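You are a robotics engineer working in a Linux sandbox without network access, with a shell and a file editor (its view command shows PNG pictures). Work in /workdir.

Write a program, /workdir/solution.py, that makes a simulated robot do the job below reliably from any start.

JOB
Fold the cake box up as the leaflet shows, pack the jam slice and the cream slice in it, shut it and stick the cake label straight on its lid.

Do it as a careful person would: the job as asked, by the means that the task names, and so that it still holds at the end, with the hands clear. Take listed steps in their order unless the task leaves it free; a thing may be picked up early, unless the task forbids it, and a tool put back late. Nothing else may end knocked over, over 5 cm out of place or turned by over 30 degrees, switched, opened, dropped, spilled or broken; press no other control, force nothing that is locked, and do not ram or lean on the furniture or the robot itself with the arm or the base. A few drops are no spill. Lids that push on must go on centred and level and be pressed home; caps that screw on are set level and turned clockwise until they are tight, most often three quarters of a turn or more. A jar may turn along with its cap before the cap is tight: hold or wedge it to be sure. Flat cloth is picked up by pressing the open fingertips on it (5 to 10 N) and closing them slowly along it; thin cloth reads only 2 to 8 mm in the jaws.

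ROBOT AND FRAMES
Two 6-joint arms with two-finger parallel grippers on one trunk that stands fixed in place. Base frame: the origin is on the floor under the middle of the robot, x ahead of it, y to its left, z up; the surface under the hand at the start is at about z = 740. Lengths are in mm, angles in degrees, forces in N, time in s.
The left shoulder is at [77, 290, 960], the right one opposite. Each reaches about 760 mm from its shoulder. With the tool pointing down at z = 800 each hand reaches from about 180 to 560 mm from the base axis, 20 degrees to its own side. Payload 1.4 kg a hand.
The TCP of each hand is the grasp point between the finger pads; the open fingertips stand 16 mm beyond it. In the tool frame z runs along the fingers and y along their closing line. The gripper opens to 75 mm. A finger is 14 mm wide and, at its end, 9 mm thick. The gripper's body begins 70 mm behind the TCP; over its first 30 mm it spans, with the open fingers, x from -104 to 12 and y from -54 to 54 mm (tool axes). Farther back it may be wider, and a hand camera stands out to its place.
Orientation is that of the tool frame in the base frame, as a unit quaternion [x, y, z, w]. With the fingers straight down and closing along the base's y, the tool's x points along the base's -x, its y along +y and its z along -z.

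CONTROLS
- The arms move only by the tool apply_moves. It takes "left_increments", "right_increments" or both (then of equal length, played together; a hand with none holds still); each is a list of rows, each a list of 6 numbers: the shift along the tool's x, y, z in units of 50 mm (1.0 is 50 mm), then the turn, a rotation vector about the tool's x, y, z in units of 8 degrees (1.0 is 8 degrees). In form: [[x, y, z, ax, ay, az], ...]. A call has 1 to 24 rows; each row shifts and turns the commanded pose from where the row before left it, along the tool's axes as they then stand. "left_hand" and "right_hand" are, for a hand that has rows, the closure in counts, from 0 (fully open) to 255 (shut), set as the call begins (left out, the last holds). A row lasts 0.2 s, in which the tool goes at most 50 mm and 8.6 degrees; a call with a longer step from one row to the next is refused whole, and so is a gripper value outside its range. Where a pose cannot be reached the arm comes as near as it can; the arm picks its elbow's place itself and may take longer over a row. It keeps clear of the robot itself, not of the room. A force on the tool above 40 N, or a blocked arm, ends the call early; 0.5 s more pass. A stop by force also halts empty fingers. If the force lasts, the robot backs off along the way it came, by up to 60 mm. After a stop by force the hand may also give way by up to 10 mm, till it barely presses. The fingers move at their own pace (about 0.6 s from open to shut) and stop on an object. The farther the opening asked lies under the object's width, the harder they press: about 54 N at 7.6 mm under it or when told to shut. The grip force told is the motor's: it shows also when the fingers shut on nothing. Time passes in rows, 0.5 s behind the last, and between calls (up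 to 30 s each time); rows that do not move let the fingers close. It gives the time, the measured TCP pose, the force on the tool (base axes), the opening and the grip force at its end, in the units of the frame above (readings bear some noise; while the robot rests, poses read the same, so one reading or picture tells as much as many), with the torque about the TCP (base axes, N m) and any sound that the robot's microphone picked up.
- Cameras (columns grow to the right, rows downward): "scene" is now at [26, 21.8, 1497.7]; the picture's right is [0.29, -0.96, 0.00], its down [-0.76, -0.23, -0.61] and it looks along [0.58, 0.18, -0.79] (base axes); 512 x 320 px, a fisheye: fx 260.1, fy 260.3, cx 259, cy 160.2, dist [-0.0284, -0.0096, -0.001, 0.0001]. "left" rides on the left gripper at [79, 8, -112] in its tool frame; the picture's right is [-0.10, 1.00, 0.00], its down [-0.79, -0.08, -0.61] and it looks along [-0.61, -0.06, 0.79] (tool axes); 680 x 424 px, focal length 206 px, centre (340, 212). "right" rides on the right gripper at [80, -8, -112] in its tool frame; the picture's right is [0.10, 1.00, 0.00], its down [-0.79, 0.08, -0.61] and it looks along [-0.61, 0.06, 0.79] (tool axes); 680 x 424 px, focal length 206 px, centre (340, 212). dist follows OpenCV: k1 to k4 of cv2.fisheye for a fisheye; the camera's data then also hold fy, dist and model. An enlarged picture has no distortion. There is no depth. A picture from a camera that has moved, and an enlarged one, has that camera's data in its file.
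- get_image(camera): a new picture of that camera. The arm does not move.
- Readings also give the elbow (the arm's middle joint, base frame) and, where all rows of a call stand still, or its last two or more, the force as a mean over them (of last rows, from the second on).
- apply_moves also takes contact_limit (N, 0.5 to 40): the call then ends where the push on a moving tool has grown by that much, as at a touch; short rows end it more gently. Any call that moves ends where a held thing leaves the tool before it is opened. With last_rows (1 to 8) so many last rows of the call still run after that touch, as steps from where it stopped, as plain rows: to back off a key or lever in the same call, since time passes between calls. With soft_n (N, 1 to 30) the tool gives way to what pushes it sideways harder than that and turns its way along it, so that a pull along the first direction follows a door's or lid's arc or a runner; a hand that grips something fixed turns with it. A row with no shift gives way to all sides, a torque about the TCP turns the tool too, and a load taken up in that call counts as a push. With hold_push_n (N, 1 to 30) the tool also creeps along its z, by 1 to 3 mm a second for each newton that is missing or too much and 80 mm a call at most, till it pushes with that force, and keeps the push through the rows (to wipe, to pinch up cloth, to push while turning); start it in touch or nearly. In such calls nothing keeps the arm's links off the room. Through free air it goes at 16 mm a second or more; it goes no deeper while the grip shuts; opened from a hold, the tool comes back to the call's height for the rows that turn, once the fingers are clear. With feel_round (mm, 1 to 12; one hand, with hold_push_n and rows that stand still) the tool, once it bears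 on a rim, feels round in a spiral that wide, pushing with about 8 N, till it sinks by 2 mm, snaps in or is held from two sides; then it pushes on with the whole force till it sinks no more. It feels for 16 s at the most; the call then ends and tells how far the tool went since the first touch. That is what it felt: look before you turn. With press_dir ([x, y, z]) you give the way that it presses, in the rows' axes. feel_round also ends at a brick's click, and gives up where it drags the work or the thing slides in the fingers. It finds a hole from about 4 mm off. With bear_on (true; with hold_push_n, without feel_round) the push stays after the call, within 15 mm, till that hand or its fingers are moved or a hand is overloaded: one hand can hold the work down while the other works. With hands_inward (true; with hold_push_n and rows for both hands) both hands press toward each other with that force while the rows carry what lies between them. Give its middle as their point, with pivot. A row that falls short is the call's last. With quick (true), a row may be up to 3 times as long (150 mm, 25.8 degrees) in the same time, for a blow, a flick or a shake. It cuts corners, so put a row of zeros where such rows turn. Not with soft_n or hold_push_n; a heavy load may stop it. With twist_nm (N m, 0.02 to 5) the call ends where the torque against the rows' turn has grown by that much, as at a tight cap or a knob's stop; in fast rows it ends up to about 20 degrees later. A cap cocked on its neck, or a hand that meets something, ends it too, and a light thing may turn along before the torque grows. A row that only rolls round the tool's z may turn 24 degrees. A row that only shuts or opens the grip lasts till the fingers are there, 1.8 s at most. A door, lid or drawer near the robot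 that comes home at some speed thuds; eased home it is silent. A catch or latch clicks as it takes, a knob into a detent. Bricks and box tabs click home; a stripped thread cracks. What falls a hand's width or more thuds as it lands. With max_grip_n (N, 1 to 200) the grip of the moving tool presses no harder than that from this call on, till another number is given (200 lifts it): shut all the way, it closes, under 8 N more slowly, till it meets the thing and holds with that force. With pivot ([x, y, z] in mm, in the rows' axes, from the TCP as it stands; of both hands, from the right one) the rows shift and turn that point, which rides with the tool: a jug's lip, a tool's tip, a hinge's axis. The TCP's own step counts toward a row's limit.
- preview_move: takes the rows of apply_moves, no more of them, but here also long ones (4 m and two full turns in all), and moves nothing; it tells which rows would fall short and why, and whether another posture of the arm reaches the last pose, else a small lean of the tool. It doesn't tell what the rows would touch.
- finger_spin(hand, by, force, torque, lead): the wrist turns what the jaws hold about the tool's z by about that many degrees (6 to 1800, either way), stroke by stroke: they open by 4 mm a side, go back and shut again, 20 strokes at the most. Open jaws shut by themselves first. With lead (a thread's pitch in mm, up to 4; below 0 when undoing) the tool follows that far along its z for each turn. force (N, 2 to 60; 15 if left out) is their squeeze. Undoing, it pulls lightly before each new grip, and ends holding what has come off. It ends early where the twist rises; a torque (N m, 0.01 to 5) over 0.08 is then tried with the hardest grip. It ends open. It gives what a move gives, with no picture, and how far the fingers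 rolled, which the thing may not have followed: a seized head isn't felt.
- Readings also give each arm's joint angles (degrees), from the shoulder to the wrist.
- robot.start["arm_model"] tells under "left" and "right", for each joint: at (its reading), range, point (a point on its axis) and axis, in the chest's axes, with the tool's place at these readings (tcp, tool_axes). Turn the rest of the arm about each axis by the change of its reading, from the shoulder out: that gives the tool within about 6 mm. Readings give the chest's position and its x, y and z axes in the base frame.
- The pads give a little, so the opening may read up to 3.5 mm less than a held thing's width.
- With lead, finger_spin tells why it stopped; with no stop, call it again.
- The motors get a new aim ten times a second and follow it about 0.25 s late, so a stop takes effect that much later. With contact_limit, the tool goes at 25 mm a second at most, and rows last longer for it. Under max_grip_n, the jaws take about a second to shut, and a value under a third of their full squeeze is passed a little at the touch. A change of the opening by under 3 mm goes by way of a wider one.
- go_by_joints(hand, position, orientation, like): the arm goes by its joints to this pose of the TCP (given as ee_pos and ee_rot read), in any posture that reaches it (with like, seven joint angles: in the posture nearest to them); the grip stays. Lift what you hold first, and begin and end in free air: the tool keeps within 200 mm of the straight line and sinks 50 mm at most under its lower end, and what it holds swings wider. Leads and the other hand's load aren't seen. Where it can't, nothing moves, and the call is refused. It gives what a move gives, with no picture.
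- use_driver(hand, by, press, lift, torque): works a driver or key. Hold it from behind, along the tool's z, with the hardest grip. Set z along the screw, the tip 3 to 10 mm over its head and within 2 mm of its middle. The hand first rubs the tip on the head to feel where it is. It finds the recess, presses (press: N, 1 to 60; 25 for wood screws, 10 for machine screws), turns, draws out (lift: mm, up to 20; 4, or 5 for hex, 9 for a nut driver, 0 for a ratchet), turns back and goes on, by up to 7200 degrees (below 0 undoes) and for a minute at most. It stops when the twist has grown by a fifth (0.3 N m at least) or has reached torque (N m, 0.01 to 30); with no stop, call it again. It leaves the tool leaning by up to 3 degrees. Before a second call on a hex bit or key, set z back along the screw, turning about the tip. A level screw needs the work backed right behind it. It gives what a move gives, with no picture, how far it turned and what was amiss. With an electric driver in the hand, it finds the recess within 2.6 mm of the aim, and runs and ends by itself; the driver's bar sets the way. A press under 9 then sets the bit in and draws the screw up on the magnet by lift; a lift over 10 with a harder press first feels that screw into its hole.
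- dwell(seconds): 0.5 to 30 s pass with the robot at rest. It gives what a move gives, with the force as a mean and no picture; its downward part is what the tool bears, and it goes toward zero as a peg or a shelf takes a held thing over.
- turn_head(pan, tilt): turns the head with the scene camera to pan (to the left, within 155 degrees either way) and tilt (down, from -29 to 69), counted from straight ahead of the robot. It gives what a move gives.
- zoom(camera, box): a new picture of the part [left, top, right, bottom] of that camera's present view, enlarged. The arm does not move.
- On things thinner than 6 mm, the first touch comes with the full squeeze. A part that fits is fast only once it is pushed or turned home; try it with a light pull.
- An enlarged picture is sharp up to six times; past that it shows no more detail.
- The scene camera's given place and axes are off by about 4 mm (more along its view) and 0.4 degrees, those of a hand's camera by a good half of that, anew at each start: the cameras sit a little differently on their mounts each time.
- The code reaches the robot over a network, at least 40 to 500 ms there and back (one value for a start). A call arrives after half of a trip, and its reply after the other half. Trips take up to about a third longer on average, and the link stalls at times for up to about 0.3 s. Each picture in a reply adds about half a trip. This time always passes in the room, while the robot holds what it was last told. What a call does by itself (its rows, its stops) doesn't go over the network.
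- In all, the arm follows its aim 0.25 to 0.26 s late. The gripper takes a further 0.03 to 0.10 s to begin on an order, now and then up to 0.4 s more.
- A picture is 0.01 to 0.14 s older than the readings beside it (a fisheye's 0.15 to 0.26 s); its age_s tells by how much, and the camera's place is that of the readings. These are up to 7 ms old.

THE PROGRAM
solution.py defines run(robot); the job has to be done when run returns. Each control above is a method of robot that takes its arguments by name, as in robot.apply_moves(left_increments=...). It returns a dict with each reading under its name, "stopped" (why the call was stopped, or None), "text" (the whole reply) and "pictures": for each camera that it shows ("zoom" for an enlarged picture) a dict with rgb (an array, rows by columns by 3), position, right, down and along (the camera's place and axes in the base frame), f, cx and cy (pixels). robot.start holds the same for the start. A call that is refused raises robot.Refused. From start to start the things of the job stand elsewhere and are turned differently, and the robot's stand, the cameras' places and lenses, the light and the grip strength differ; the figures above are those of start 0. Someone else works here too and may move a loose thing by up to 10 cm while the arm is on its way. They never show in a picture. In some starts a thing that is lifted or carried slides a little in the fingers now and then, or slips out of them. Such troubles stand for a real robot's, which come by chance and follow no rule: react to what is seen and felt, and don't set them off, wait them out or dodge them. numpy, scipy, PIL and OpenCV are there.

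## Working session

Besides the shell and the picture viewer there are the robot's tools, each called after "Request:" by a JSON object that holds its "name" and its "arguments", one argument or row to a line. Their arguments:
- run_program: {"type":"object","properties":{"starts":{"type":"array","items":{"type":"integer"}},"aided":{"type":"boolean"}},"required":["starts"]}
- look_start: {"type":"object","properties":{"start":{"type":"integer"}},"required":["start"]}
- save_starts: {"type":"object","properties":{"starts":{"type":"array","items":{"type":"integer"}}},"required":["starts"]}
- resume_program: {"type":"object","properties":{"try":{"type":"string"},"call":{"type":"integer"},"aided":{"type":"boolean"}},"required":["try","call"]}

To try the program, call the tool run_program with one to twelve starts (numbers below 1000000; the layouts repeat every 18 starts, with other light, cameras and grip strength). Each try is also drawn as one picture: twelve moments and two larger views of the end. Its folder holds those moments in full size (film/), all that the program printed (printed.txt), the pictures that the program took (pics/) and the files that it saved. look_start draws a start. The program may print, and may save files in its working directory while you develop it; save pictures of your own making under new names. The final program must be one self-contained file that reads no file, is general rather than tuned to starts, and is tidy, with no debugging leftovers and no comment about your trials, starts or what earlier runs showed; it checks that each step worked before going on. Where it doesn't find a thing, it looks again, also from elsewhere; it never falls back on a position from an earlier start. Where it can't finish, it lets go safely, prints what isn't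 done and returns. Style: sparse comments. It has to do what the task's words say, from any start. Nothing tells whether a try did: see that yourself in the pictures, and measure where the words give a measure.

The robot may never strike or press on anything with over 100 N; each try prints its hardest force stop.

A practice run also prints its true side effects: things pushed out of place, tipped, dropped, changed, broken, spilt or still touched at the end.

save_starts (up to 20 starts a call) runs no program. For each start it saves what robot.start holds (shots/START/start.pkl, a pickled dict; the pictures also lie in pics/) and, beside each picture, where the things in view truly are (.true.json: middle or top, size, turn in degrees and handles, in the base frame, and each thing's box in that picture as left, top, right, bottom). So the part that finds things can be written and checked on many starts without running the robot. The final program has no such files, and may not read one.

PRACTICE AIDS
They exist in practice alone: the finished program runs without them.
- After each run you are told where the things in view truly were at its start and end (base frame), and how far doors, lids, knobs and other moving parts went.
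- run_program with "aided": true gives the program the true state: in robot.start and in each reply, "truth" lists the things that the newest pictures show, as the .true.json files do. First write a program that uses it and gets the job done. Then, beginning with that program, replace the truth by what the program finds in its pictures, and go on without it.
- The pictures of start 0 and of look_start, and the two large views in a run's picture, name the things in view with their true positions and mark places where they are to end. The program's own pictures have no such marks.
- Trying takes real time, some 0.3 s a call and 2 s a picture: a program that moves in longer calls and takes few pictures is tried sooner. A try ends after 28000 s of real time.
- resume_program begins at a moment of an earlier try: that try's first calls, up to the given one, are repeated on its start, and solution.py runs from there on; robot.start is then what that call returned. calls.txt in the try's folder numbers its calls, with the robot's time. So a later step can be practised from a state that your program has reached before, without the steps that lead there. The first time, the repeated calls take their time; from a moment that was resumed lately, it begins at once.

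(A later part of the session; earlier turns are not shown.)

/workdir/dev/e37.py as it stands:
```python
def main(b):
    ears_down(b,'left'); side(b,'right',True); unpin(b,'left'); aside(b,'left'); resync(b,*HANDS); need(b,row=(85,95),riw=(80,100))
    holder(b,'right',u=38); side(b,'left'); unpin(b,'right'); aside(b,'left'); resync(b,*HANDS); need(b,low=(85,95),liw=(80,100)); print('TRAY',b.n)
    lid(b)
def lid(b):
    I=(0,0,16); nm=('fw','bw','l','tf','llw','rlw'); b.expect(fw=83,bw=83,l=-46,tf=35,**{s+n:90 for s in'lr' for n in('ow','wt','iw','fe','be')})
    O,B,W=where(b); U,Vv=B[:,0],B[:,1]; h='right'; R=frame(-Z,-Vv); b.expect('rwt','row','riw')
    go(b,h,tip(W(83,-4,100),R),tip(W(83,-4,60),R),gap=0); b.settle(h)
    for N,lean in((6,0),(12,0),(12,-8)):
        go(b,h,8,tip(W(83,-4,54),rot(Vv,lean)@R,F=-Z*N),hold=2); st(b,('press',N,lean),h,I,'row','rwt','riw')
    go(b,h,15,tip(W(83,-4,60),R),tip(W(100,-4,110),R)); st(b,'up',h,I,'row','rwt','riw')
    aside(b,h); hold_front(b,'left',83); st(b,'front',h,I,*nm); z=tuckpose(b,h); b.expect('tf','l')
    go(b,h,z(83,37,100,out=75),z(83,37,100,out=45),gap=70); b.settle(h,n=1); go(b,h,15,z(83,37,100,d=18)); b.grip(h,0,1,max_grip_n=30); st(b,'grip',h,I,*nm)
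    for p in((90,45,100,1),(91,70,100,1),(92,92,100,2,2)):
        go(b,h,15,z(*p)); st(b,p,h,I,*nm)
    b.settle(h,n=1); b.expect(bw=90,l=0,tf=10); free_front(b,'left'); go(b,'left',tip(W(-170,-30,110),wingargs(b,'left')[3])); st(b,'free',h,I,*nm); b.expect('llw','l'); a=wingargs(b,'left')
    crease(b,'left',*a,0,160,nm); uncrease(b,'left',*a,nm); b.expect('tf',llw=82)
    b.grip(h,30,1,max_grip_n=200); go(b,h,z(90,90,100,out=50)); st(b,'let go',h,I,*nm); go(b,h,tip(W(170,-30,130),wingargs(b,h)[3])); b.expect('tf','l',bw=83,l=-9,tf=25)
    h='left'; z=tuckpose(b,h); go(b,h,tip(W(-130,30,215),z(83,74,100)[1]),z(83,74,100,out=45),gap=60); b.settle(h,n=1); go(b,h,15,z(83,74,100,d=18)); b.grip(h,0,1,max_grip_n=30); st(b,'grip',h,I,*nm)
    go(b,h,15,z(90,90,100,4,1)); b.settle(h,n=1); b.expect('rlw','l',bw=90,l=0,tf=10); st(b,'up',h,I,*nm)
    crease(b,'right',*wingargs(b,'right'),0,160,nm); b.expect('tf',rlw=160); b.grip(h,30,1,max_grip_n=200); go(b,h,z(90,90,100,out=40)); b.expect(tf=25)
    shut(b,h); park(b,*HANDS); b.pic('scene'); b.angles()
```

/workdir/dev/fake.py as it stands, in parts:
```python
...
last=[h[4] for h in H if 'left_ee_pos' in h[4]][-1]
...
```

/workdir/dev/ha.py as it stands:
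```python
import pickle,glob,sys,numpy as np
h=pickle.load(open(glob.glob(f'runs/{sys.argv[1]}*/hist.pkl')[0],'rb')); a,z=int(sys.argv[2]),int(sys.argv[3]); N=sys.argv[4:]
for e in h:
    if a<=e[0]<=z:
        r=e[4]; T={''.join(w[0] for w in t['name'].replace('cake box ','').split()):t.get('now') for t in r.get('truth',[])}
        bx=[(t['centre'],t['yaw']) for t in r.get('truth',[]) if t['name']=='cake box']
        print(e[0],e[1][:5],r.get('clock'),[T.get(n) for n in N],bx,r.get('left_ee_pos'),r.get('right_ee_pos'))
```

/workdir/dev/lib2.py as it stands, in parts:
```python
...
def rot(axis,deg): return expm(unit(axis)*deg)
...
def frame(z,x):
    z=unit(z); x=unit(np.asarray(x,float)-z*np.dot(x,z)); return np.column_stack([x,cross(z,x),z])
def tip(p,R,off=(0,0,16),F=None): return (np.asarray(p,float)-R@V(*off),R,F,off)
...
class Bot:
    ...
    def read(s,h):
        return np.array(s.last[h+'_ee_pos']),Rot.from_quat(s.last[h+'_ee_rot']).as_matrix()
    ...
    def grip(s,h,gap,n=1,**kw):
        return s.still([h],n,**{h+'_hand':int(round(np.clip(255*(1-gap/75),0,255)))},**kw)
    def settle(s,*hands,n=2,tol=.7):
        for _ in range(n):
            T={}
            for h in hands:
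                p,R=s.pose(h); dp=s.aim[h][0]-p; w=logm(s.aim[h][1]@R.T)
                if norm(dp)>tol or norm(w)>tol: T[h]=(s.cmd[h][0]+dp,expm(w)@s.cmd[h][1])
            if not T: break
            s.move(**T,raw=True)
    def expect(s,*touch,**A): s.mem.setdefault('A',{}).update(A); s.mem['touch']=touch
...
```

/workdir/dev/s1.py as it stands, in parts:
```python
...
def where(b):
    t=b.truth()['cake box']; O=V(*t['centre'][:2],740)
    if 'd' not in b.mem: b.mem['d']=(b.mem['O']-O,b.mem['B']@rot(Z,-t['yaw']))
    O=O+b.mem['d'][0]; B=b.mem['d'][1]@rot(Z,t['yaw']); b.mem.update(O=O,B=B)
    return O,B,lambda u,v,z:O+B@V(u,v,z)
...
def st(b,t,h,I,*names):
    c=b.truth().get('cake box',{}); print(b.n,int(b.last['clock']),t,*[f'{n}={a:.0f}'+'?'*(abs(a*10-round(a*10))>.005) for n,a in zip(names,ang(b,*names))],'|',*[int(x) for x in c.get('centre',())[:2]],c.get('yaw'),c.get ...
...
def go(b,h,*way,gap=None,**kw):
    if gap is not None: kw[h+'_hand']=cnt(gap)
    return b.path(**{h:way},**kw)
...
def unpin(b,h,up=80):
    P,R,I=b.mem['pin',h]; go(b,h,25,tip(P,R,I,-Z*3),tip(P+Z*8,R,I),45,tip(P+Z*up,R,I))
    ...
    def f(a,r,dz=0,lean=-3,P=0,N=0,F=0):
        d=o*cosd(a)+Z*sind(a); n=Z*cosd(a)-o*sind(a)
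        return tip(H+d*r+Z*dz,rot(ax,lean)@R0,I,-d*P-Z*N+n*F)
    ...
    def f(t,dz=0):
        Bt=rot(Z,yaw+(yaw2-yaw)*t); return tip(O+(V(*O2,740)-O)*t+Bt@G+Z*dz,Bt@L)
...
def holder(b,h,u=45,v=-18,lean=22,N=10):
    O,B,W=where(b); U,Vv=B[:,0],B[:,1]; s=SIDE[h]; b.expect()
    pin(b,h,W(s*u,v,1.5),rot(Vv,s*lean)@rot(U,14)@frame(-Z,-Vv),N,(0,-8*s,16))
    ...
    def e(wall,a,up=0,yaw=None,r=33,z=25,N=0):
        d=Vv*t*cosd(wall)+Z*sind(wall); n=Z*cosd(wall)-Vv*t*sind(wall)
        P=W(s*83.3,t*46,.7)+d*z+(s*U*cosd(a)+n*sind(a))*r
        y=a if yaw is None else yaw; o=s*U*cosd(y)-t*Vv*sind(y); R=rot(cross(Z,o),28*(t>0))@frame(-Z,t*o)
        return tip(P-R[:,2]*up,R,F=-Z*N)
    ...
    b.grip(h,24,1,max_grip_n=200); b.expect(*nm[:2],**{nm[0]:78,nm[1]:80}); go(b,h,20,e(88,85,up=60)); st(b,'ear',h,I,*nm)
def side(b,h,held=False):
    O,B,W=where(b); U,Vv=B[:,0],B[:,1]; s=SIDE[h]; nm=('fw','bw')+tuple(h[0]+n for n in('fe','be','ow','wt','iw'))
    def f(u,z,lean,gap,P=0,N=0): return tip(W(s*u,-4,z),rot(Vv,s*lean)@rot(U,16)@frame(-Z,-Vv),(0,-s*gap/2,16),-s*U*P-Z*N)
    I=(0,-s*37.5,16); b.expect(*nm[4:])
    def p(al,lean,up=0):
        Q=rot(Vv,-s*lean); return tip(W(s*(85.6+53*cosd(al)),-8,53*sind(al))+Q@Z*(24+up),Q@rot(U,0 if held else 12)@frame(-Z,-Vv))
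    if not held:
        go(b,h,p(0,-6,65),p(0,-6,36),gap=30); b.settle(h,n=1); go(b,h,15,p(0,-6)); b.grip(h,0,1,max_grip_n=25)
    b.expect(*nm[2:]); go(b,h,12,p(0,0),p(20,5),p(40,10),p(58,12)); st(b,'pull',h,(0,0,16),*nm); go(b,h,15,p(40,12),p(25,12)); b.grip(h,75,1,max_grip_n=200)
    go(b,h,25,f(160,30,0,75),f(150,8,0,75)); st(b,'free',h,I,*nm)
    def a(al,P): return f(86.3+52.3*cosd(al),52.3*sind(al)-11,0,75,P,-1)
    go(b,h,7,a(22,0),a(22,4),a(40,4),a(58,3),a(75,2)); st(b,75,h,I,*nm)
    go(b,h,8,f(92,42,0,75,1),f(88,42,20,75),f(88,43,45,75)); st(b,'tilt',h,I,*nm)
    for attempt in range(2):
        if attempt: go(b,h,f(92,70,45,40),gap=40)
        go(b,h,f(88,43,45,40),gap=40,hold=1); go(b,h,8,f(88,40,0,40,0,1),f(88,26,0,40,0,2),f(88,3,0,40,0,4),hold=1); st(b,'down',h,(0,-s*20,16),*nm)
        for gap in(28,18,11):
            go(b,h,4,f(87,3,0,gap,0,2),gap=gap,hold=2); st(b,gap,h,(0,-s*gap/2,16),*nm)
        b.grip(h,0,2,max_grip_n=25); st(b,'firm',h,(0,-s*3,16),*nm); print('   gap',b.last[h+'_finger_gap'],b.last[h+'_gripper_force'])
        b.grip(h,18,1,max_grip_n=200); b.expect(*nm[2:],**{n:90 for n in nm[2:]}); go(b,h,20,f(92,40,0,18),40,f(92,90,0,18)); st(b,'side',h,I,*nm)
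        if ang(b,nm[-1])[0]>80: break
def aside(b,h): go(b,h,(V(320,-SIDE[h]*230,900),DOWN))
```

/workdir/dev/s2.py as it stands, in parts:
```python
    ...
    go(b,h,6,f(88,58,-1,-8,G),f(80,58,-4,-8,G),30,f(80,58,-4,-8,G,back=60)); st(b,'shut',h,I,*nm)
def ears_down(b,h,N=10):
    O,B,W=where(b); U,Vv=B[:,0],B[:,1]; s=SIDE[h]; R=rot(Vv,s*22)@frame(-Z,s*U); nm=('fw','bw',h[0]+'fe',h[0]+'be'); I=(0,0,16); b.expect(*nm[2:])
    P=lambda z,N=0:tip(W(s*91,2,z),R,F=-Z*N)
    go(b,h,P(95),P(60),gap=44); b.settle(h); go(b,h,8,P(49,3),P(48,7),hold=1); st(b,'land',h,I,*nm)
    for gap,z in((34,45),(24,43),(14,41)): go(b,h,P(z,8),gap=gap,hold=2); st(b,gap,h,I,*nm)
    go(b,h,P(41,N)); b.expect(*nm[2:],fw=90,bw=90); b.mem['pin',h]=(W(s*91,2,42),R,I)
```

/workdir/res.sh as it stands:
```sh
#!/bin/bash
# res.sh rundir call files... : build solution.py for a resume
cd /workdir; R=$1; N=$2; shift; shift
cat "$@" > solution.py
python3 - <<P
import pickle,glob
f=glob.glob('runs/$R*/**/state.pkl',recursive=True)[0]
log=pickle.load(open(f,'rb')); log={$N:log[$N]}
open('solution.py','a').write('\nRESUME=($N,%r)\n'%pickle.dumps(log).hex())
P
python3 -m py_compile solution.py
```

```bash
cd /workdir; head -9 runs/061_start3/printed.txt; python3 dev/ha.py 061 172 185 fw bw lfe lbe row low
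```

```text
176 300 land fw=79 bw=88? lfe=76 lbe=71 | 378 -4 -90.0  [-95  -4  47] [ 0  0 -8]
177 301 34 fw=82 bw=88? lfe=75 lbe=70 | 378 -4 -90.0  [-97  -4  44] [ 1  0 -9]
178 303 24 fw=88 bw=88? lfe=74 lbe=70 | 378 -4 -90.0  [-97  -4  41] [ 1  1 -8]
179 304 14 fw=88? bw=88? lfe=74 lbe=71 | 378 -4 -90.0  [-98  -5  38] [ 0 -1 -8]
181 307 pull fw=88? bw=88? rfe=76 rbe=75 row=13 rwt=77? riw=1 | 381 -4 -88.0 9 [125  -7  71] [-4  1  0]
184 310 free fw=88? bw=88? rfe=118 rbe=124 row=0 rwt=77? riw=5 | 380 -6 -89.0  [154   1  16] [-5  4 -5]
185 314 75 fw=92 bw=87 rfe=110 rbe=79 row=2 rwt=77? riw=9 | 380 -6 -89.0  [88  3 44] [-4  4  0]
186 316 tilt fw=92? bw=87? rfe=110 rbe=79 row=1 rwt=77? riw=10 | 380 -6 -89.0  [90 -3 44] [-1 -1 -2]
188 320 down fw=92 bw=87? rfe=85 rbe=79 row=0 rwt=77? riw=4 | 380 -6 -89.0  [ 91 -10   4] [-2  2 -6]
173 apply 297.4 [None, 71.1, 76.1, 73.7, -0.1, 0.5] [([378.0, -3.0, 741.0], -90.0)] [383.2, 89.7, 819.1] [366.9, -149.0, 782.1]
174 apply 298.2 [None, 71.1, 76.1, 73.7, -0.1, 0.5] [([378.0, -3.0, 741.0], -90.0)] [381.9, 90.4, 815.0] [366.9, -149.0, 782.1]
175 apply 298.9 [None, 71.1, 76.1, 73.7, -0.1, 0.5] [([378.0, -3.0, 741.0], -90.0)] [382.2, 89.4, 815.0] [366.9, -149.0, 782.1]
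176 apply 300.7 [78.6, None, 75.6, 70.6, -1.0, 0.5] [([378.0, -4.0, 741.0], -90.0)] [376.6, 94.0, 803.1] [366.9, -149.0, 782.1]
177 apply 301.9 [81.9, None, 75.4, 70.5, -2.0, 0.5] [([378.0, -4.0, 742.0], -90.0)] [377.0, 95.2, 800.2] [366.9, -149.0, 782.1]
178 apply 303.1 [87.5, None, 74.2, 70.4, -1.9, 0.5] [([378.0, -4.0, 742.0], -90.0)] [376.5, 95.1, 797.7] [366.9, -149.0, 782.1]
179 apply 304.2 [None, None, 74.1, 71.0, -2.1, 0.5] [([378.0, -4.0, 742.0], -90.0)] [376.1, 96.1, 794.9] [366.9, -149.0, 782.0]
180 apply 305.0 [None, None, 73.0, 69.8, -2.3, 0.6] [([378.0, -4.0, 742.0], -90.0)] [375.2, 95.7, 794.2] [366.8, -149.0, 782.0]
181 apply 307.2 [None, None, 69.5, 68.2, 12.8, 8.7] [([381.0, -4.0, 754.0], -88.0)] [373.8, 100.4, 793.0] [372.3, -125.2, 826.0]
182 apply 308.4 [None, None, 69.4, 67.4, -2.7, 6.8] [([380.0, -6.0, 751.0], -89.0)] [374.4, 99.1, 793.8] [370.6, -133.2, 805.1]
183 apply 309.5 [None, None, 69.3, 67.4, -1.6, 6.1] [([380.0, -5.0, 750.0], -89.0)] [374.5, 98.8, 793.9] [371.1, -133.6, 803.9]
184 apply 310.9 [None, None, 63.5, 62.8, 0.2, 0.0] [([380.0, -6.0, 741.0], -89.0)] [374.7, 97.5, 793.8] [376.1, -120.3, 770.5]
185 apply 314.3 [92.4, 87.4, 63.3, 62.6, 1.9, 0.3] [([380.0, -6.0, 741.0], -89.0)] [374.6, 97.7, 793.7] [377.7, -56.0, 800.4]
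```

```bash
cd /workdir
python3 - <<'E'
s=open('/workdir/dev/s1.py').read()
s=s.replace("def side(b,h,held=False):","def side(b,h,held=False,then=None):")
s=s.replace("""    go(b,h,25,f(160,30,0,75),f(150,8,0,75)); st""","""    go(b,h,25,f(160,30,0,75))
    if then: then(); O,B,W=where(b); U,Vv=B[:,0],B[:,1]; b.expect(*nm[2:])
    go(b,h,25,f(150,8,0,75)); st""")
open('/workdir/dev/s1.py','w').write(s)
s=open('/workdir/dev/s2.py').read()
a=s.index("    P=lambda z,N=0:tip(W(s*91")
s=s[:a]+'''    P=lambda u,z,N=0:tip(W(s*u,2,z),R,F=-Z*N)
    go(b,h,P(80,95),P(88,60),gap=44); b.settle(h); go(b,h,8,P(88,49,3),P(88,48,6),hold=1); st(b,'land',h,I,*nm)
    for gap,u,z in((36,82,46),(28,73,43),(20,63,41)): go(b,h,8,P(u,z,8),gap=gap,hold=1); st(b,gap,h,I,*nm)
    go(b,h,P(63,41,N)); b.expect(*nm[2:],fw=90,bw=90); b.mem['pin',h]=(W(s*70,2,44),R,I)
'''
s=s.replace("def ears_down(b,h,N=10)","def ears_down(b,h,N=12)").replace("R=rot(Vv,s*22)@frame(-Z,s*U); nm","R=rot(Vv,s*27)@frame(-Z,s*U); nm")
open('/workdir/dev/s2.py','w').write(s)
s=open('/workdir/dev/e37.py').read()
s=s.replace("ears_down(b,'left'); side(b,'right',True);","holder(b,'left'); side(b,'right',True,lambda:(unpin(b,'left'),ears_down(b,'left')));")
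open('/workdir/dev/e37.py','w').write(s)
E
./res.sh 060 172 dev/lib2.py dev/card.py dev/s1.py dev/s2.py dev/e37.py; python3 dev/fake.py 060 172 2>&1 | tail
```

```text
dry run done
```

```bash
cd /workdir; python3 - <<'E'
s=open('/workdir/dev/s1.py').read()
s=s.replace("go(b,h,15,p(40,12),p(25,12)); b.grip(h,75,1,max_grip_n=200)","go(b,h,15,p(40,12),p(25,12)); b.grip(h,30,1,max_grip_n=200)")
s=s.replace("    go(b,h,25,f(160,30,0,75))\n","    go(b,h,25,p(25,0,25),f(172,55,0,75)); go(b,h,f(160,30,0,75),gap=75) if 0 else b.grip(h,75,1)\n")
open('/workdir/dev/s1.py','w').write(s)
E
sed -i 's/go(b,h,25,p(25,0,25),f(172,55,0,75)); go(b,h,f(160,30,0,75),gap=75) if 0 else b.grip(h,75,1)/go(b,h,25,p(25,0,25),f(172,75,0,75)); go(b,h,25,f(170,50,0,75),gap=75)/' dev/s1.py
./res.sh 060 172 dev/lib2.py dev/card.py dev/s1.py dev/s2.py dev/e37.py; python3 dev/fake.py 060 172 2>&1 | tail
```

```text
dry run done
```

Request:
{"name": "resume_program", "arguments": {
  "try": "060_start3",
  "call": 172,
  "aided": true
}}

```text
start 3: the program crashed; ended at 387 s after 62 calls; force stops 0; side effects: none; picture: runs/062_start3/film.png
truly, at the start (base frame, mm): cake box middle [407.0, -41.0, 741.0], turned -89.0 degrees; jam slice middle [354.0, 199.0, 753.0], turned -63.0 degrees; cake box inside top [411.0, -41.0, 742.0], turned -89.0 degrees; cream slice middle [621.0, 228.0, 753.0], turned -139.0 degrees; cake label middle [468.0, -371.0, 815.0], turned -108.0 degrees; cake box right front ear middle [339.0, -145.0, 741.0], turned to -0.0 degrees (shut 90.0, open 0.0); cake box left front ear middle [335.0, 61.0, 741.0], turned to -0.0 degrees (shut 90.0, open 0.0); cake box right outer wall middle [409.0, -153.0, 741.0], turned to -0.0 degrees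 (shut 90.0, open 0.0); cake box right wall top middle [409.0, -181.0, 741.0], turned to -0.0 degrees (shut 90.0, open 0.0); cake box front wall middle [335.0, -42.0, 741.0], turned to 0.0 degrees (shut 90.0, open 0.0); cake box right inner wall middle [410.0, -209.0, 741.0], turned to -0.0 degrees (shut 90.0, open 0.0); cake box left outer wall middle [405.0, 71.0, 741.0], turned to -0.0 degrees (shut 90.0, open 0.0); cake box left wall top middle [405.0, 99.0, 741.0], turned to -0.0 degrees (shut 90.0, open 0.0); cake box left inner wall middle [404.0, 127.0, 741.0], turned to -0.0 degrees (shut 90.0, open 0.0); cake box right back ear middle [479.0, -143.0, 741.0], turned to 0.0 degrees (shut 90.0, open 0.0); cake box left back ear middle [475.0, 63.0, 741.0], turned to 0.0 degrees (shut 90.0, open 0.0)
truly, at the end (base frame, mm): cake box middle [382.0, -5.0, 741.0], turned -88.0 degrees; jam slice middle [337.0, 356.0, 753.0], turned -1.0 degrees; cake box inside top [386.0, -5.0, 742.0], turned -88.0 degrees; cream slice middle [621.0, 228.0, 753.0], turned -139.0 degrees; cake label middle [468.0, -371.0, 815.0], turned -108.0 degrees; cake box right wall top middle [384.0, -89.0, 793.0], turned to 90.2 degrees (shut 90.0, open 0.0); cake box right front ear middle [356.0, -89.0, 767.0], turned to 89.3 degrees (shut 90.0, open 0.0); cake box left wall top middle [379.0, 79.0, 794.0], turned to 73.7 degrees (shut 90.0, open 0.0); cake box left front ear middle [351.0, 78.0, 767.0], turned to 89.3 degrees (shut 90.0, open 0.0); cake box right outer wall middle [385.0, -91.0, 767.0], turned to 89.4 degrees (shut 90.0, open 0.0); cake box right inner wall middle [384.0, -86.0, 768.0], turned to 89.0 degrees (shut 90.0, open 0.0); cake box left outer wall middle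 [379.0, 81.0, 767.0], turned to 89.6 degrees (shut 90.0, open 0.0); cake box left inner wall middle [379.0, 76.0, 769.0], turned to 105.0 degrees (shut 90.0, open 0.0); cake box left lid wing middle [464.0, 94.0, 823.0], turned to -1.2 degrees (shut 90.0, open 0.0); cake box right back ear middle [413.0, -87.0, 767.0], turned to 89.3 degrees (shut 90.0, open 0.0); cake box left back ear middle [408.0, 80.0, 767.0], turned to 89.3 degrees (shut 90.0, open 0.0)
truly, parts that move: cake box right front ear turns from 90 (shut) to 0 (open) degrees: -0 at the start, -0 to 89.4 on the way, 89.3 at the end; cake box left front ear turns from 90 (shut) to 0 (open) degrees: -0 at the start, -0 to 136.8 on the way, 89.3 at the end; cake box right outer wall turns from 90 (shut) to 0 (open) degrees: -0 at the start, -0.1 to 89.7 on the way, 89.4 at the end; cake box right wall top turns from 90 (shut) to 0 (open) degrees: -0 at the start, -0 to 90.2 on the way, 90.2 at the end; cake box front wall turns from 90 (shut) to 0 (open) degrees: 0 at the start, 0 to 91.5 on the way, 85 at the end; cake box right inner wall turns from 90 (shut) to 0 (open) degrees: -0 at the start, -0 to 106.7 on the way, 89 at the end; cake box left outer wall turns from 90 (shut) to 0 (open) degrees: -0 at the start, -0 to 90.6 on the way, 89.6 at the end; cake box left wall top turns from 90 (shut) to 0 (open) degrees: -0 at the start, -0 to 96.9 on the way, 73.7 at the end
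w=70? rfe=89 rbe=89 row=90 rwt=73 riw=105 | 380 3 -90.0  [80 -6  4] [ 3 -1 -2]
198 334 firm fw=92 bw=70? rfe=89 rbe=89 row=90 rwt=74 riw=107 | 380 2 -90.0  [78 -5  4] [ 4 -1 -2]
   gap 5.9 25.9
200 337 side fw=91 bw=70? rfe=89 rbe=89 row=90 rwt=88 riw=92 | 381 3 -89.0  [119  -7  86] [ 2 -1  2]
  [201] ['heard: click']
212 354 pull fw=86 bw=91? lfe=85 lbe=83 low=56 lwt=48 liw=-2 | 380 -2 -88.0  [-111   -9   68] [2 2 1]
217 359 free fw=86 bw=91? lfe=77 lbe=74 low=24 lwt=76 liw=0 | 380 -2 -88.0  [-154   -5    7] [6 4 0]
218 363 75 fw=85 bw=91? lfe=89 lbe=88 low=85 lwt=76 liw=0 | 380 -2 -88.0  [-90   2  42] [2 2 1]
219 365 tilt fw=85 bw=91? lfe=89 lbe=89 low=86 lwt=76 liw=0 | 380 -2 -88.0  [-91  -3  41] [-1 -3 -1]
221 369 down fw=85 bw=91? lfe=89 lbe=89 low=89 lwt=96 liw=46 | 380 -2 -88.0  [-88  -7   3] [ 1  1 -5]
222 371 28 fw=85 bw=91? lfe=90 lbe=91 low=90 lwt=97 liw=59 | 380 -2 -89.0  [-87  -6   4] [ 2  3 -3]
  [223] ['stopped in row 4 (left hand): the held thing left the tool; the commanded pose is now the measured one']
  [224] ['stopped in row 1 (left hand): the held thing left the tool; the commanded pose is now the measured one']
225 374 18 fw=85 bw=91? lfe=89 lbe=89 low=89 lwt=86 liw=82 | 381 -5 -88.0  [-86  -5   4] [-1  0 -3]
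226 376 11 fw=85 bw=91? lfe=89 lbe=89 low=90 lwt=74 liw=104 | 382 -5 -88.0  [-86  -5   4] [-1 -2 -3]
227 377 firm fw=85 bw=91? lfe=89 lbe=89 low=90 lwt=74 liw=107 | 382 -5 -88.0  [-84  -5   4] [-1 -2 -3]
   gap 6.1 26.7
229 380 side fw=85 bw=84 lfe=89 lbe=89? low=90 lwt=73 liw=106 | 381 -5 -88.0  [-123   -4   87] [-2 -5  1]
Traceback (most recent call last):
  File "solution.py", line 139, in run
    try: main(b)
         ~~~~^^^
  File "solution.py", line 351, in main
    holder(b,'right',u=38); side(b,'left'); unpin(b,'right'); aside(b,'left'); resync(b,*HANDS); need(b,low=(85,95),liw=(80,100)); print('TRAY',b.n)
                                                                                                 ~~~~^^^^^^^^^^^^^^^^^^^^^^^^^^^^
  File "solution.py", line 318, in need
    if not lo<=a<=hi and not hasattr(type(b.r),'physical'): park(b,*HANDS); raise RuntimeError(f'{n}={a}')
                                                                            ^^^^^^^^^^^^^^^^^^^^^^^^^^^^^^
RuntimeError: liw=105.0
```

```bash
cd /workdir
sed -n 1,14p runs/062_start3/printed.txt
python3 - <<'E'
s=open('/workdir/dev/s1.py').read()
a=s.index("    for attempt in range(2):"); z=s.index("def aside")
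s=s[:a]+'''    go(b,h,f(88,43,45,40),gap=40,hold=1); go(b,h,8,f(88,40,0,40,0,1),f(88,26,0,40,0,2),f(88,3,0,40,0,4),hold=1); st(b,'down',h,(0,-s*20,16),*nm); n0=b.n
    for gap in(28,18,11):
        go(b,h,4,f(87,3,0,gap,0,2),gap=gap,hold=2); st(b,gap,h,(0,-s*gap/2,16),*nm)
    for force in(5,8,3):
        if any('click' in e[4]['text'] for e in b.hist if e[0]>n0): break
        go(b,h,5,f(87,13,0,11),gap=11); b.grip(h,0,1,max_grip_n=force); st(b,'pinch',h,(0,-s*3,16),*nm); print('   gap',b.last[h+'_finger_gap'],b.last[h+'_gripper_force'])
        go(b,h,4,f(86.5,3,0,6,0,8+force),hold=6); st(b,'slide',h,(0,-s*3,16),*nm); go(b,h,f(86.5,3,0,6,0,1))
    b.grip(h,18,1,max_grip_n=200); b.expect(*nm[2:],**{n:90 for n in nm[2:]}); go(b,h,20,f(92,40,0,18),40,f(92,90,0,18)); st(b,'side',h,I,*nm)
'''+s[z:]
open('/workdir/dev/s1.py','w').write(s)
s=open('/workdir/dev/e37.py').read()
a=s.index("    go(b,h,tip(W(83,-4,100)"); z=s.index("    aside(b,h); hold_front")
s=s[:a]+s[z:]
s=s.replace("liw=(80,100)","liw=(80,110)").replace("riw=(80,100)","riw=(80,110)")
open('/workdir/dev/e37.py','w').write(s)
E
./res.sh 060 172 dev/lib2.py dev/card.py dev/s1.py dev/s2.py dev/e37.py; python3 dev/fake.py 060 172 2>&1 | tail
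```

```text
176 300 pull fw=77 bw=70 rfe=77 rbe=75 row=52 rwt=49 riw=1 | 380 -4 -89.0  [112 -10  68] [-2  2  0]
185 313 land fw=77? bw=70? lfe=76 lbe=73 | 381 -5 -89.0 2 [-93  -5  48] [ 2  3 -8]
186 315 36 fw=77? bw=70? lfe=75 lbe=70 | 381 -5 -89.0  [-92  -7  45] [  4   1 -10]
187 316 28 fw=77? bw=70? lfe=78 lbe=72 | 381 -5 -89.0  [-90  -6  43] [  7   4 -12]
188 317 20 fw=77? bw=70? lfe=97 lbe=89 | 381 -5 -89.0  [-81  -6  42] [  5   3 -13]
190 319 free fw=77? bw=70? rfe=75 rbe=74 row=21 rwt=74 riw=5 | 381 -5 -89.0  [149  -5  10] [ 1 -1 -2]
191 322 75 fw=84 bw=70? rfe=87 rbe=88 row=74 rwt=76 riw=5 | 381 -5 -89.0  [97  0 42] [-2  2  0]
192 324 tilt fw=84? bw=70? rfe=88 rbe=89 row=83 rwt=76 riw=5 | 381 -5 -89.0  [90 -4 41] [ 1 -1  0]
194 328 down fw=90 bw=70? rfe=89 rbe=89 row=88 rwt=70 riw=78 | 380 0 -91.0  [87 -8  3] [ 0  1 -5]
195 330 28 fw=90? bw=70? rfe=89 rbe=89 row=89 rwt=88 riw=80 | 380 1 -91.0  [88 -8  4] [ 1  0 -3]
196 331 18 fw=91 bw=70? rfe=89 rbe=89 row=89 rwt=87 riw=81 | 380 1 -90.0  [80 -6  4] [ 3  0 -2]
197 332 11 fw=92 bw=70? rfe=89 rbe=89 row=90 rwt=73 riw=105 | 380 3 -90.0  [80 -6  4] [ 3 -1 -2]
198 334 firm fw=92 bw=70? rfe=89 rbe=89 row=90 rwt=74 riw=107 | 380 2 -90.0  [78 -5  4] [ 4 -1 -2]
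   gap 5.9 25.9
dry run done
```

Request:
{"name": "resume_program", "arguments": {
  "try": "060_start3",
  "call": 172,
  "aided": true
}}

```text
start 3: the program crashed; ended at 425 s after 80 calls; force stops 0; side effects: none; picture: runs/063_start3/film.png
truly, at the start (base frame, mm): cake box middle [407.0, -41.0, 741.0], turned -89.0 degrees; jam slice middle [354.0, 199.0, 753.0], turned -63.0 degrees; cake box inside top [411.0, -41.0, 742.0], turned -89.0 degrees; cream slice middle [621.0, 228.0, 753.0], turned -139.0 degrees; cake label middle [468.0, -371.0, 815.0], turned -108.0 degrees; cake box right front ear middle [339.0, -145.0, 741.0], turned to -0.0 degrees (shut 90.0, open 0.0); cake box left front ear middle [335.0, 61.0, 741.0], turned to -0.0 degrees (shut 90.0, open 0.0); cake box right outer wall middle [409.0, -153.0, 741.0], turned to -0.0 degrees (shut 90.0, open 0.0); cake box right wall top middle [409.0, -181.0, 741.0], turned to -0.0 degrees (shut 90.0, open 0.0); cake box front wall middle [335.0, -42.0, 741.0], turned to 0.0 degrees (shut 90.0, open 0.0); cake box right inner wall middle [410.0, -209.0, 741.0], turned to -0.0 degrees (shut 90.0, open 0.0); cake box left outer wall middle [405.0, 71.0, 741.0], turned to -0.0 degrees (shut 90.0, open 0.0); cake box left wall top middle [405.0, 99.0, 741.0], turned to -0.0 degrees (shut 90.0, open 0.0); cake box left inner wall middle [404.0, 127.0, 741.0], turned to -0.0 degrees (shut 90.0, open 0.0); cake box right back ear middle [479.0, -143.0, 741.0], turned to 0.0 degrees (shut 90.0, open 0.0); cake box left back ear middle [475.0, 63.0, 741.0], turned to 0.0 degrees (shut 90.0, open 0.0)
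truly, at the end (base frame, mm): cake box middle [380.0, -11.0, 741.0], turned -90.0 degrees; jam slice middle [337.0, 356.0, 753.0], turned -1.0 degrees; cake box inside top [384.0, -11.0, 742.0], turned -90.0 degrees; cream slice middle [621.0, 228.0, 753.0], turned -139.0 degrees; cake label middle [468.0, -371.0, 815.0], turned -108.0 degrees; cake box left inner wall middle [380.0, 131.0, 774.0], turned to 1.1 degrees (shut 90.0, open 0.0); cake box right wall top middle [381.0, -95.0, 793.0], turned to 86.2 degrees (shut 90.0, open 0.0); cake box left wall top middle [380.0, 127.0, 747.0], turned to 77.6 degrees (shut 90.0, open 0.0); cake box right front ear middle [351.0, -95.0, 768.0], turned to 89.3 degrees (shut 90.0, open 0.0); cake box left front ear middle [346.0, 84.0, 767.0], turned to 50.7 degrees (shut 90.0, open 0.0); cake box right outer wall middle [381.0, -97.0, 767.0], turned to 89.4 degrees (shut 90.0, open 0.0); cake box right inner wall middle [381.0, -92.0, 768.0], turned to 93.0 degrees (shut 90.0, open 0.0); cake box left outer wall middle [380.0, 101.0, 743.0], turned to 3.4 degrees (shut 90.0, open 0.0); cake box right lid wing middle [462.0, -107.0, 825.0], turned to -1.1 degrees (shut 90.0, open 0.0); cake box right back ear middle [408.0, -95.0, 766.0], turned to 89.3 degrees (shut 90.0, open 0.0); cake box left lid wing middle [461.0, 86.0, 825.0], turned to -1.2 degrees (shut 90.0, open 0.0)
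truly, parts that move: cake box right front ear turns from 90 (shut) to 0 (open) degrees: -0 at the start, -0 to 89.5 on the way, 89.3 at the end; cake box left front ear turns from 90 (shut) to 0 (open) degrees: -0 at the start, -0 to 107 on the way, 50.7 at the end; cake box right outer wall turns from 90 (shut) to 0 (open) degrees: -0 at the start, -0.2 to 89.8 on the way, 89.4 at the end; cake box right wall top turns from 90 (shut) to 0 (open) degrees: -0 at the start, -0 to 102 on the way, 86.2 at the end; cake box front wall turns from 90 (shut) to 0 (open) degrees: 0 at the start, 0 to 89.1 on the way, 81.8 at the end; cake box right inner wall turns from 90 (shut) to 0 (open) degrees: -0 at the start, -0 to 106.2 on the way, 93 at the end; cake box left outer wall turns from 90 (shut) to 0 (open) degrees: -0 at the start, -0 to 16.1 on the way, 3.4 at the end; cake box left wall top turns from 90 (shut) to 0 (open) degrees: -0 at the start, -0 to 84.7 on the way, 77.6 at the end
l fw=81 bw=82? lfe=52 lbe=72 low=16 lwt=83 liw=0 | 380 -11 -90.0 7 [-126   -9   64] [7 4 3]
226 378 free fw=82 bw=82? lfe=53 lbe=72 low=4 lwt=79 liw=2 | 380 -11 -89.0  [-152   -7    9] [ 3  4 -1]
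227 381 75 fw=81 bw=82 lfe=80 lbe=79 low=11 lwt=79? liw=5 | 380 -11 -90.0  [-92   4  46] [ 2  0 -1]
228 383 tilt fw=81 bw=82 lfe=84 lbe=84 low=8 lwt=79? liw=5 | 380 -11 -90.0  [-90  -3  43] [ 1  1 -1]
230 388 down fw=81 bw=82? lfe=66 lbe=72 low=5 lwt=78 liw=1 | 380 -12 -90.0  [-91  -5  23] [  2   5 -16]
231 389 28 fw=81 bw=82? lfe=66 lbe=80 low=5 lwt=78 liw=1 | 380 -12 -90.0  [-87  -5  22] [  0   5 -14]
232 391 18 fw=82 bw=82? lfe=61 lbe=87 low=5 lwt=78 liw=1 | 380 -12 -90.0  [-86  -5  13] [ 4  6 -9]
233 392 11 fw=82 bw=82? lfe=55 lbe=85 low=2 lwt=78 liw=1 | 380 -12 -90.0  [-88  -6   4] [-2  0 -3]
235 395 pinch fw=82 bw=82? lfe=52 lbe=92 low=3 lwt=78 liw=1 | 380 -12 -90.0  [-86  -6  11] [0 1 1]
   gap 0.0 4.2
236 399 slide fw=82 bw=82? lfe=52 lbe=89 low=3 lwt=78 liw=1 | 380 -12 -90.0  [-89  -8   3] [  0   2 -14]
239 403 pinch fw=82 bw=82? lfe=51 lbe=89 low=3 lwt=78 liw=1 | 380 -12 -90.0  [-87  -7   9] [1 2 2]
   gap 0.0 39.7
240 407 slide fw=82 bw=82? lfe=51 lbe=89 low=3 lwt=78 liw=1 | 380 -12 -90.0  [-88  -9   2] [  2   3 -17]
243 411 pinch fw=82 bw=82? lfe=51 lbe=90 low=3 lwt=78 liw=1 | 380 -12 -90.0  [-87  -5  10] [-1  0  2]
   gap 0.1 38.9
244 415 slide fw=82 bw=82? lfe=51 lbe=90 low=3 lwt=78 liw=1 | 380 -12 -90.0  [-88  -8   3] [  3   6 -12]
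247 418 side fw=82 bw=88 lfe=51 lbe=74 low=3? lwt=78? liw=1 | 380 -12 -90.0  [-121   -5   87] [0 0 2]
Traceback (most recent call last):
  File "solution.py", line 139, in run
    try: main(b)
         ~~~~^^^
  File "solution.py", line 351, in main
    holder(b,'right',u=38); side(b,'left'); unpin(b,'right'); aside(b,'left'); resync(b,*HANDS); need(b,low=(85,95),liw=(80,110)); print('TRAY',b.n)
                                                                                                 ~~~~^^^^^^^^^^^^^^^^^^^^^^^^^^^^
  File "solution.py", line 318, in need
    if not lo<=a<=hi and not hasattr(type(b.r),'physical'): park(b,*HANDS); raise RuntimeError(f'{n}={a}')
                                                                            ^^^^^^^^^^^^^^^^^^^^^^^^^^^^^^
RuntimeError: low=3.3009999999999997
```

```bash
cd /workdir; cat runs/063_start3/printed.txt | cut -c1-260; ls runs/063_start3 runs/063_start3/film
```

```text
176 300 pull fw=77 bw=70 rfe=77 rbe=75 row=52 rwt=50 riw=1 | 380 -4 -89.0  [113 -10  68] [-5  7  1]
185 313 land fw=77? bw=70? lfe=76 lbe=72 | 381 -4 -89.0 2 [-92  -4  49] [ 1  2 -8]
186 314 36 fw=77? bw=70? lfe=76 lbe=70 | 380 -4 -89.0 1 [-91  -5  46] [  3   2 -11]
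187 315 28 fw=77? bw=70? lfe=78 lbe=72 | 380 -4 -89.0  [-88  -5  44] [  7   6 -12]
188 316 20 fw=77? bw=70? lfe=82 lbe=76 | 380 -10 -90.0  [-80  -3  42] [  5   2 -12]
190 318 free fw=77? bw=70? rfe=75 rbe=74 row=17 rwt=75 riw=5 | 380 -10 -90.0  [149  -5  10] [ 1  0 -2]
191 321 75 fw=77? bw=70? rfe=78 rbe=77 row=30 rwt=80 riw=5 | 380 -9 -90.0 5 [122  -3  44] [-8  1 -1]
192 323 tilt fw=77? bw=70? rfe=88 rbe=88 row=79 rwt=76 riw=5 | 379 -9 -91.0 1 [91 -5 40] [ 0  0 -1]
194 328 down fw=86 bw=70? rfe=89 rbe=89 row=89 rwt=100 riw=48 | 379 -9 -91.0  [ 89 -11   3] [-2  3 -5]
195 329 28 fw=89 bw=70? rfe=89 rbe=89 row=90 rwt=102 riw=53 | 380 -8 -91.0  [84 -9  3] [ 1  2 -3]
  [196] ['stopped in row 3 (right hand): the held thing left the tool; the commanded pose is now the measured one']
197 332 18 fw=89? bw=70? rfe=89 rbe=89 row=89 rwt=84 riw=84 | 381 -7 -91.0  [84 -7  3] [ 1  1 -2]
198 333 11 fw=80 bw=70? rfe=89 rbe=89 row=90 rwt=75 riw=99 | 381 -6 -91.0  [82 -7  4] [ 4 -1 -2]
  [199] ['stopped in row 4 (right hand): the held thing left the tool; the commanded pose is now the measured one']
201 337 pinch fw=81 bw=70? rfe=89 rbe=89 row=90 rwt=74 riw=106 | 381 -10 -90.0 1 [85 -5 12] [1 0 0]
   gap 6.3 7.8
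202 342 slide fw=81 bw=70? rfe=89 rbe=89 row=90 rwt=88 riw=93 | 381 -10 -90.0  [87 -7  3] [  0   2 -13]
205 346 pinch fw=82 bw=70? rfe=89 rbe=89 row=90 rwt=88 riw=93 | 381 -11 -90.0 1 [86 -6  9] [ 0 -1  2]
   gap 5.7 11.5
  [206] ['heard: click']
206 350 slide fw=82 bw=70? rfe=89 rbe=89 row=90 rwt=89 riw=92 | 380 -12 -90.0  [88 -9  2] [ -1   1 -16]
209 354 side fw=82? bw=70? rfe=89 rbe=89 row=89 rwt=88 riw=91 | 380 -12 -90.0  [123  -5  86] [ 0 -2  2]
221 372 pull fw=81 bw=82? lfe=52 lbe=72 low=16 lwt=83 liw=0 | 380 -11 -90.0 7 [-126   -9   64] [7 4 3]
226 378 free fw=82 bw=82? lfe=53 lbe=72 low=4 lwt=79 liw=2 | 380 -11 -89.0  [-152   -7    9] [ 3  4 -1]
227 381 75 fw=81 bw=82 lfe=80 lbe=79 low=11 lwt=79? liw=5 | 380 -11 -90.0  [-92   4  46] [ 2  0 -1]
228 383 tilt fw=81 bw=82 lfe=84 lbe=84 low=8 lwt=79? liw=5 | 380 -11 -90.0  [-90  -3  43] [ 1  1 -1]
230 388 down fw=81 bw=82? lfe=66 lbe=72 low=5 lwt=78 liw=1 | 380 -12 -90.0  [-91  -5  23] [  2   5 -16]
231 389 28 fw=81 bw=82? lfe=66 lbe=80 low=5 lwt=78 liw=1 | 380 -12 -90.0  [-87  -5  22] [  0   5 -14]
232 391 18 fw=82 bw=82? lfe=61 lbe=87 low=5 lwt=78 liw=1 | 380 -12 -90.0  [-86  -5  13] [ 4  6 -9]
233 392 11 fw=82 bw=82? lfe=55 lbe=85 low=2 lwt=78 liw=1 | 380 -12 -90.0  [-88  -6   4] [-2  0 -3]
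235 395 pinch fw=82 bw=82? lfe=52 lbe=92 low=3 lwt=78 liw=1 | 380 -12 -90.0  [-86  -6  11] [0 1 1]
   gap 0.0 4.2
236 399 slide fw=82 bw=82? lfe=52 lbe=89 low=3 lwt=78 liw=1 | 380 -12 -90.0  [-89  -8   3] [  0   2 -14]
239 403 pinch fw=82 bw=82? lfe=51 lbe=89 low=3 lwt=78 liw=1 | 380 -12 -90.0  [-87  -7   9] [1 2 2]
   gap 0.0 39.7
240 407 slide fw=82 bw=82? lfe=51 lbe=89 low=3 lwt=78 liw=1 | 380 -12 -90.0  [-88  -9   2] [  2   3 -17]
243 411 pinch fw=82 bw=82? lfe=51 lbe=90 low=3 lwt=78 liw=1 | 380 -12 -90.0  [-87  -5  10] [-1  0  2]
   gap 0.1 38.9
244 415 slide fw=82 bw=82? lfe=51 lbe=90 low=3 lwt=78 liw=1 | 380 -12 -90.0  [-88  -8   3] [  3   6 -12]
247 418 side fw=82 bw=88 lfe=51 lbe=74 low=3? lwt=78? liw=1 | 380 -12 -90.0  [-121   -5   87] [0 0 2]
Traceback (most recent call last):
  File "solution.py", line 139, in run
    try: main(b)
         ~~~~^^^
  File "solution.py", line 351, in main
    holder(b,'right',u=38); side(b,'left'); unpin(b,'right'); aside(b,'left'); resync(b,*HANDS); need(b,low=(85,95),liw=(80,110)); print('TRAY',b.n)
                                                                                                 ~~~~^^^^^^^^^^^^^^^^^^^^^^^^^^^^
  File "solution.py", line 318, in need
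    if not lo<=a<=hi and not hasattr(type(b.r),'physical'): park(b,*HANDS); raise RuntimeError(f'{n}={a}')
                                                                            ^^^^^^^^^^^^^^^^^^^^^^^^^^^^^^
RuntimeError: low=3.3009999999999997
runs/063_start3:
calls.txt
film
film.png
hist.pkl
printed.txt
solution.py
state.pkl

runs/063_start3/film:
00_294s.png
01_310s.png
02_310s.png
03_328s.png
04_346s.png
05_346s.png
06_366s.png
07_366s.png
08_388s.png
09_410s.png
10_410s.png
11_425s.png
```

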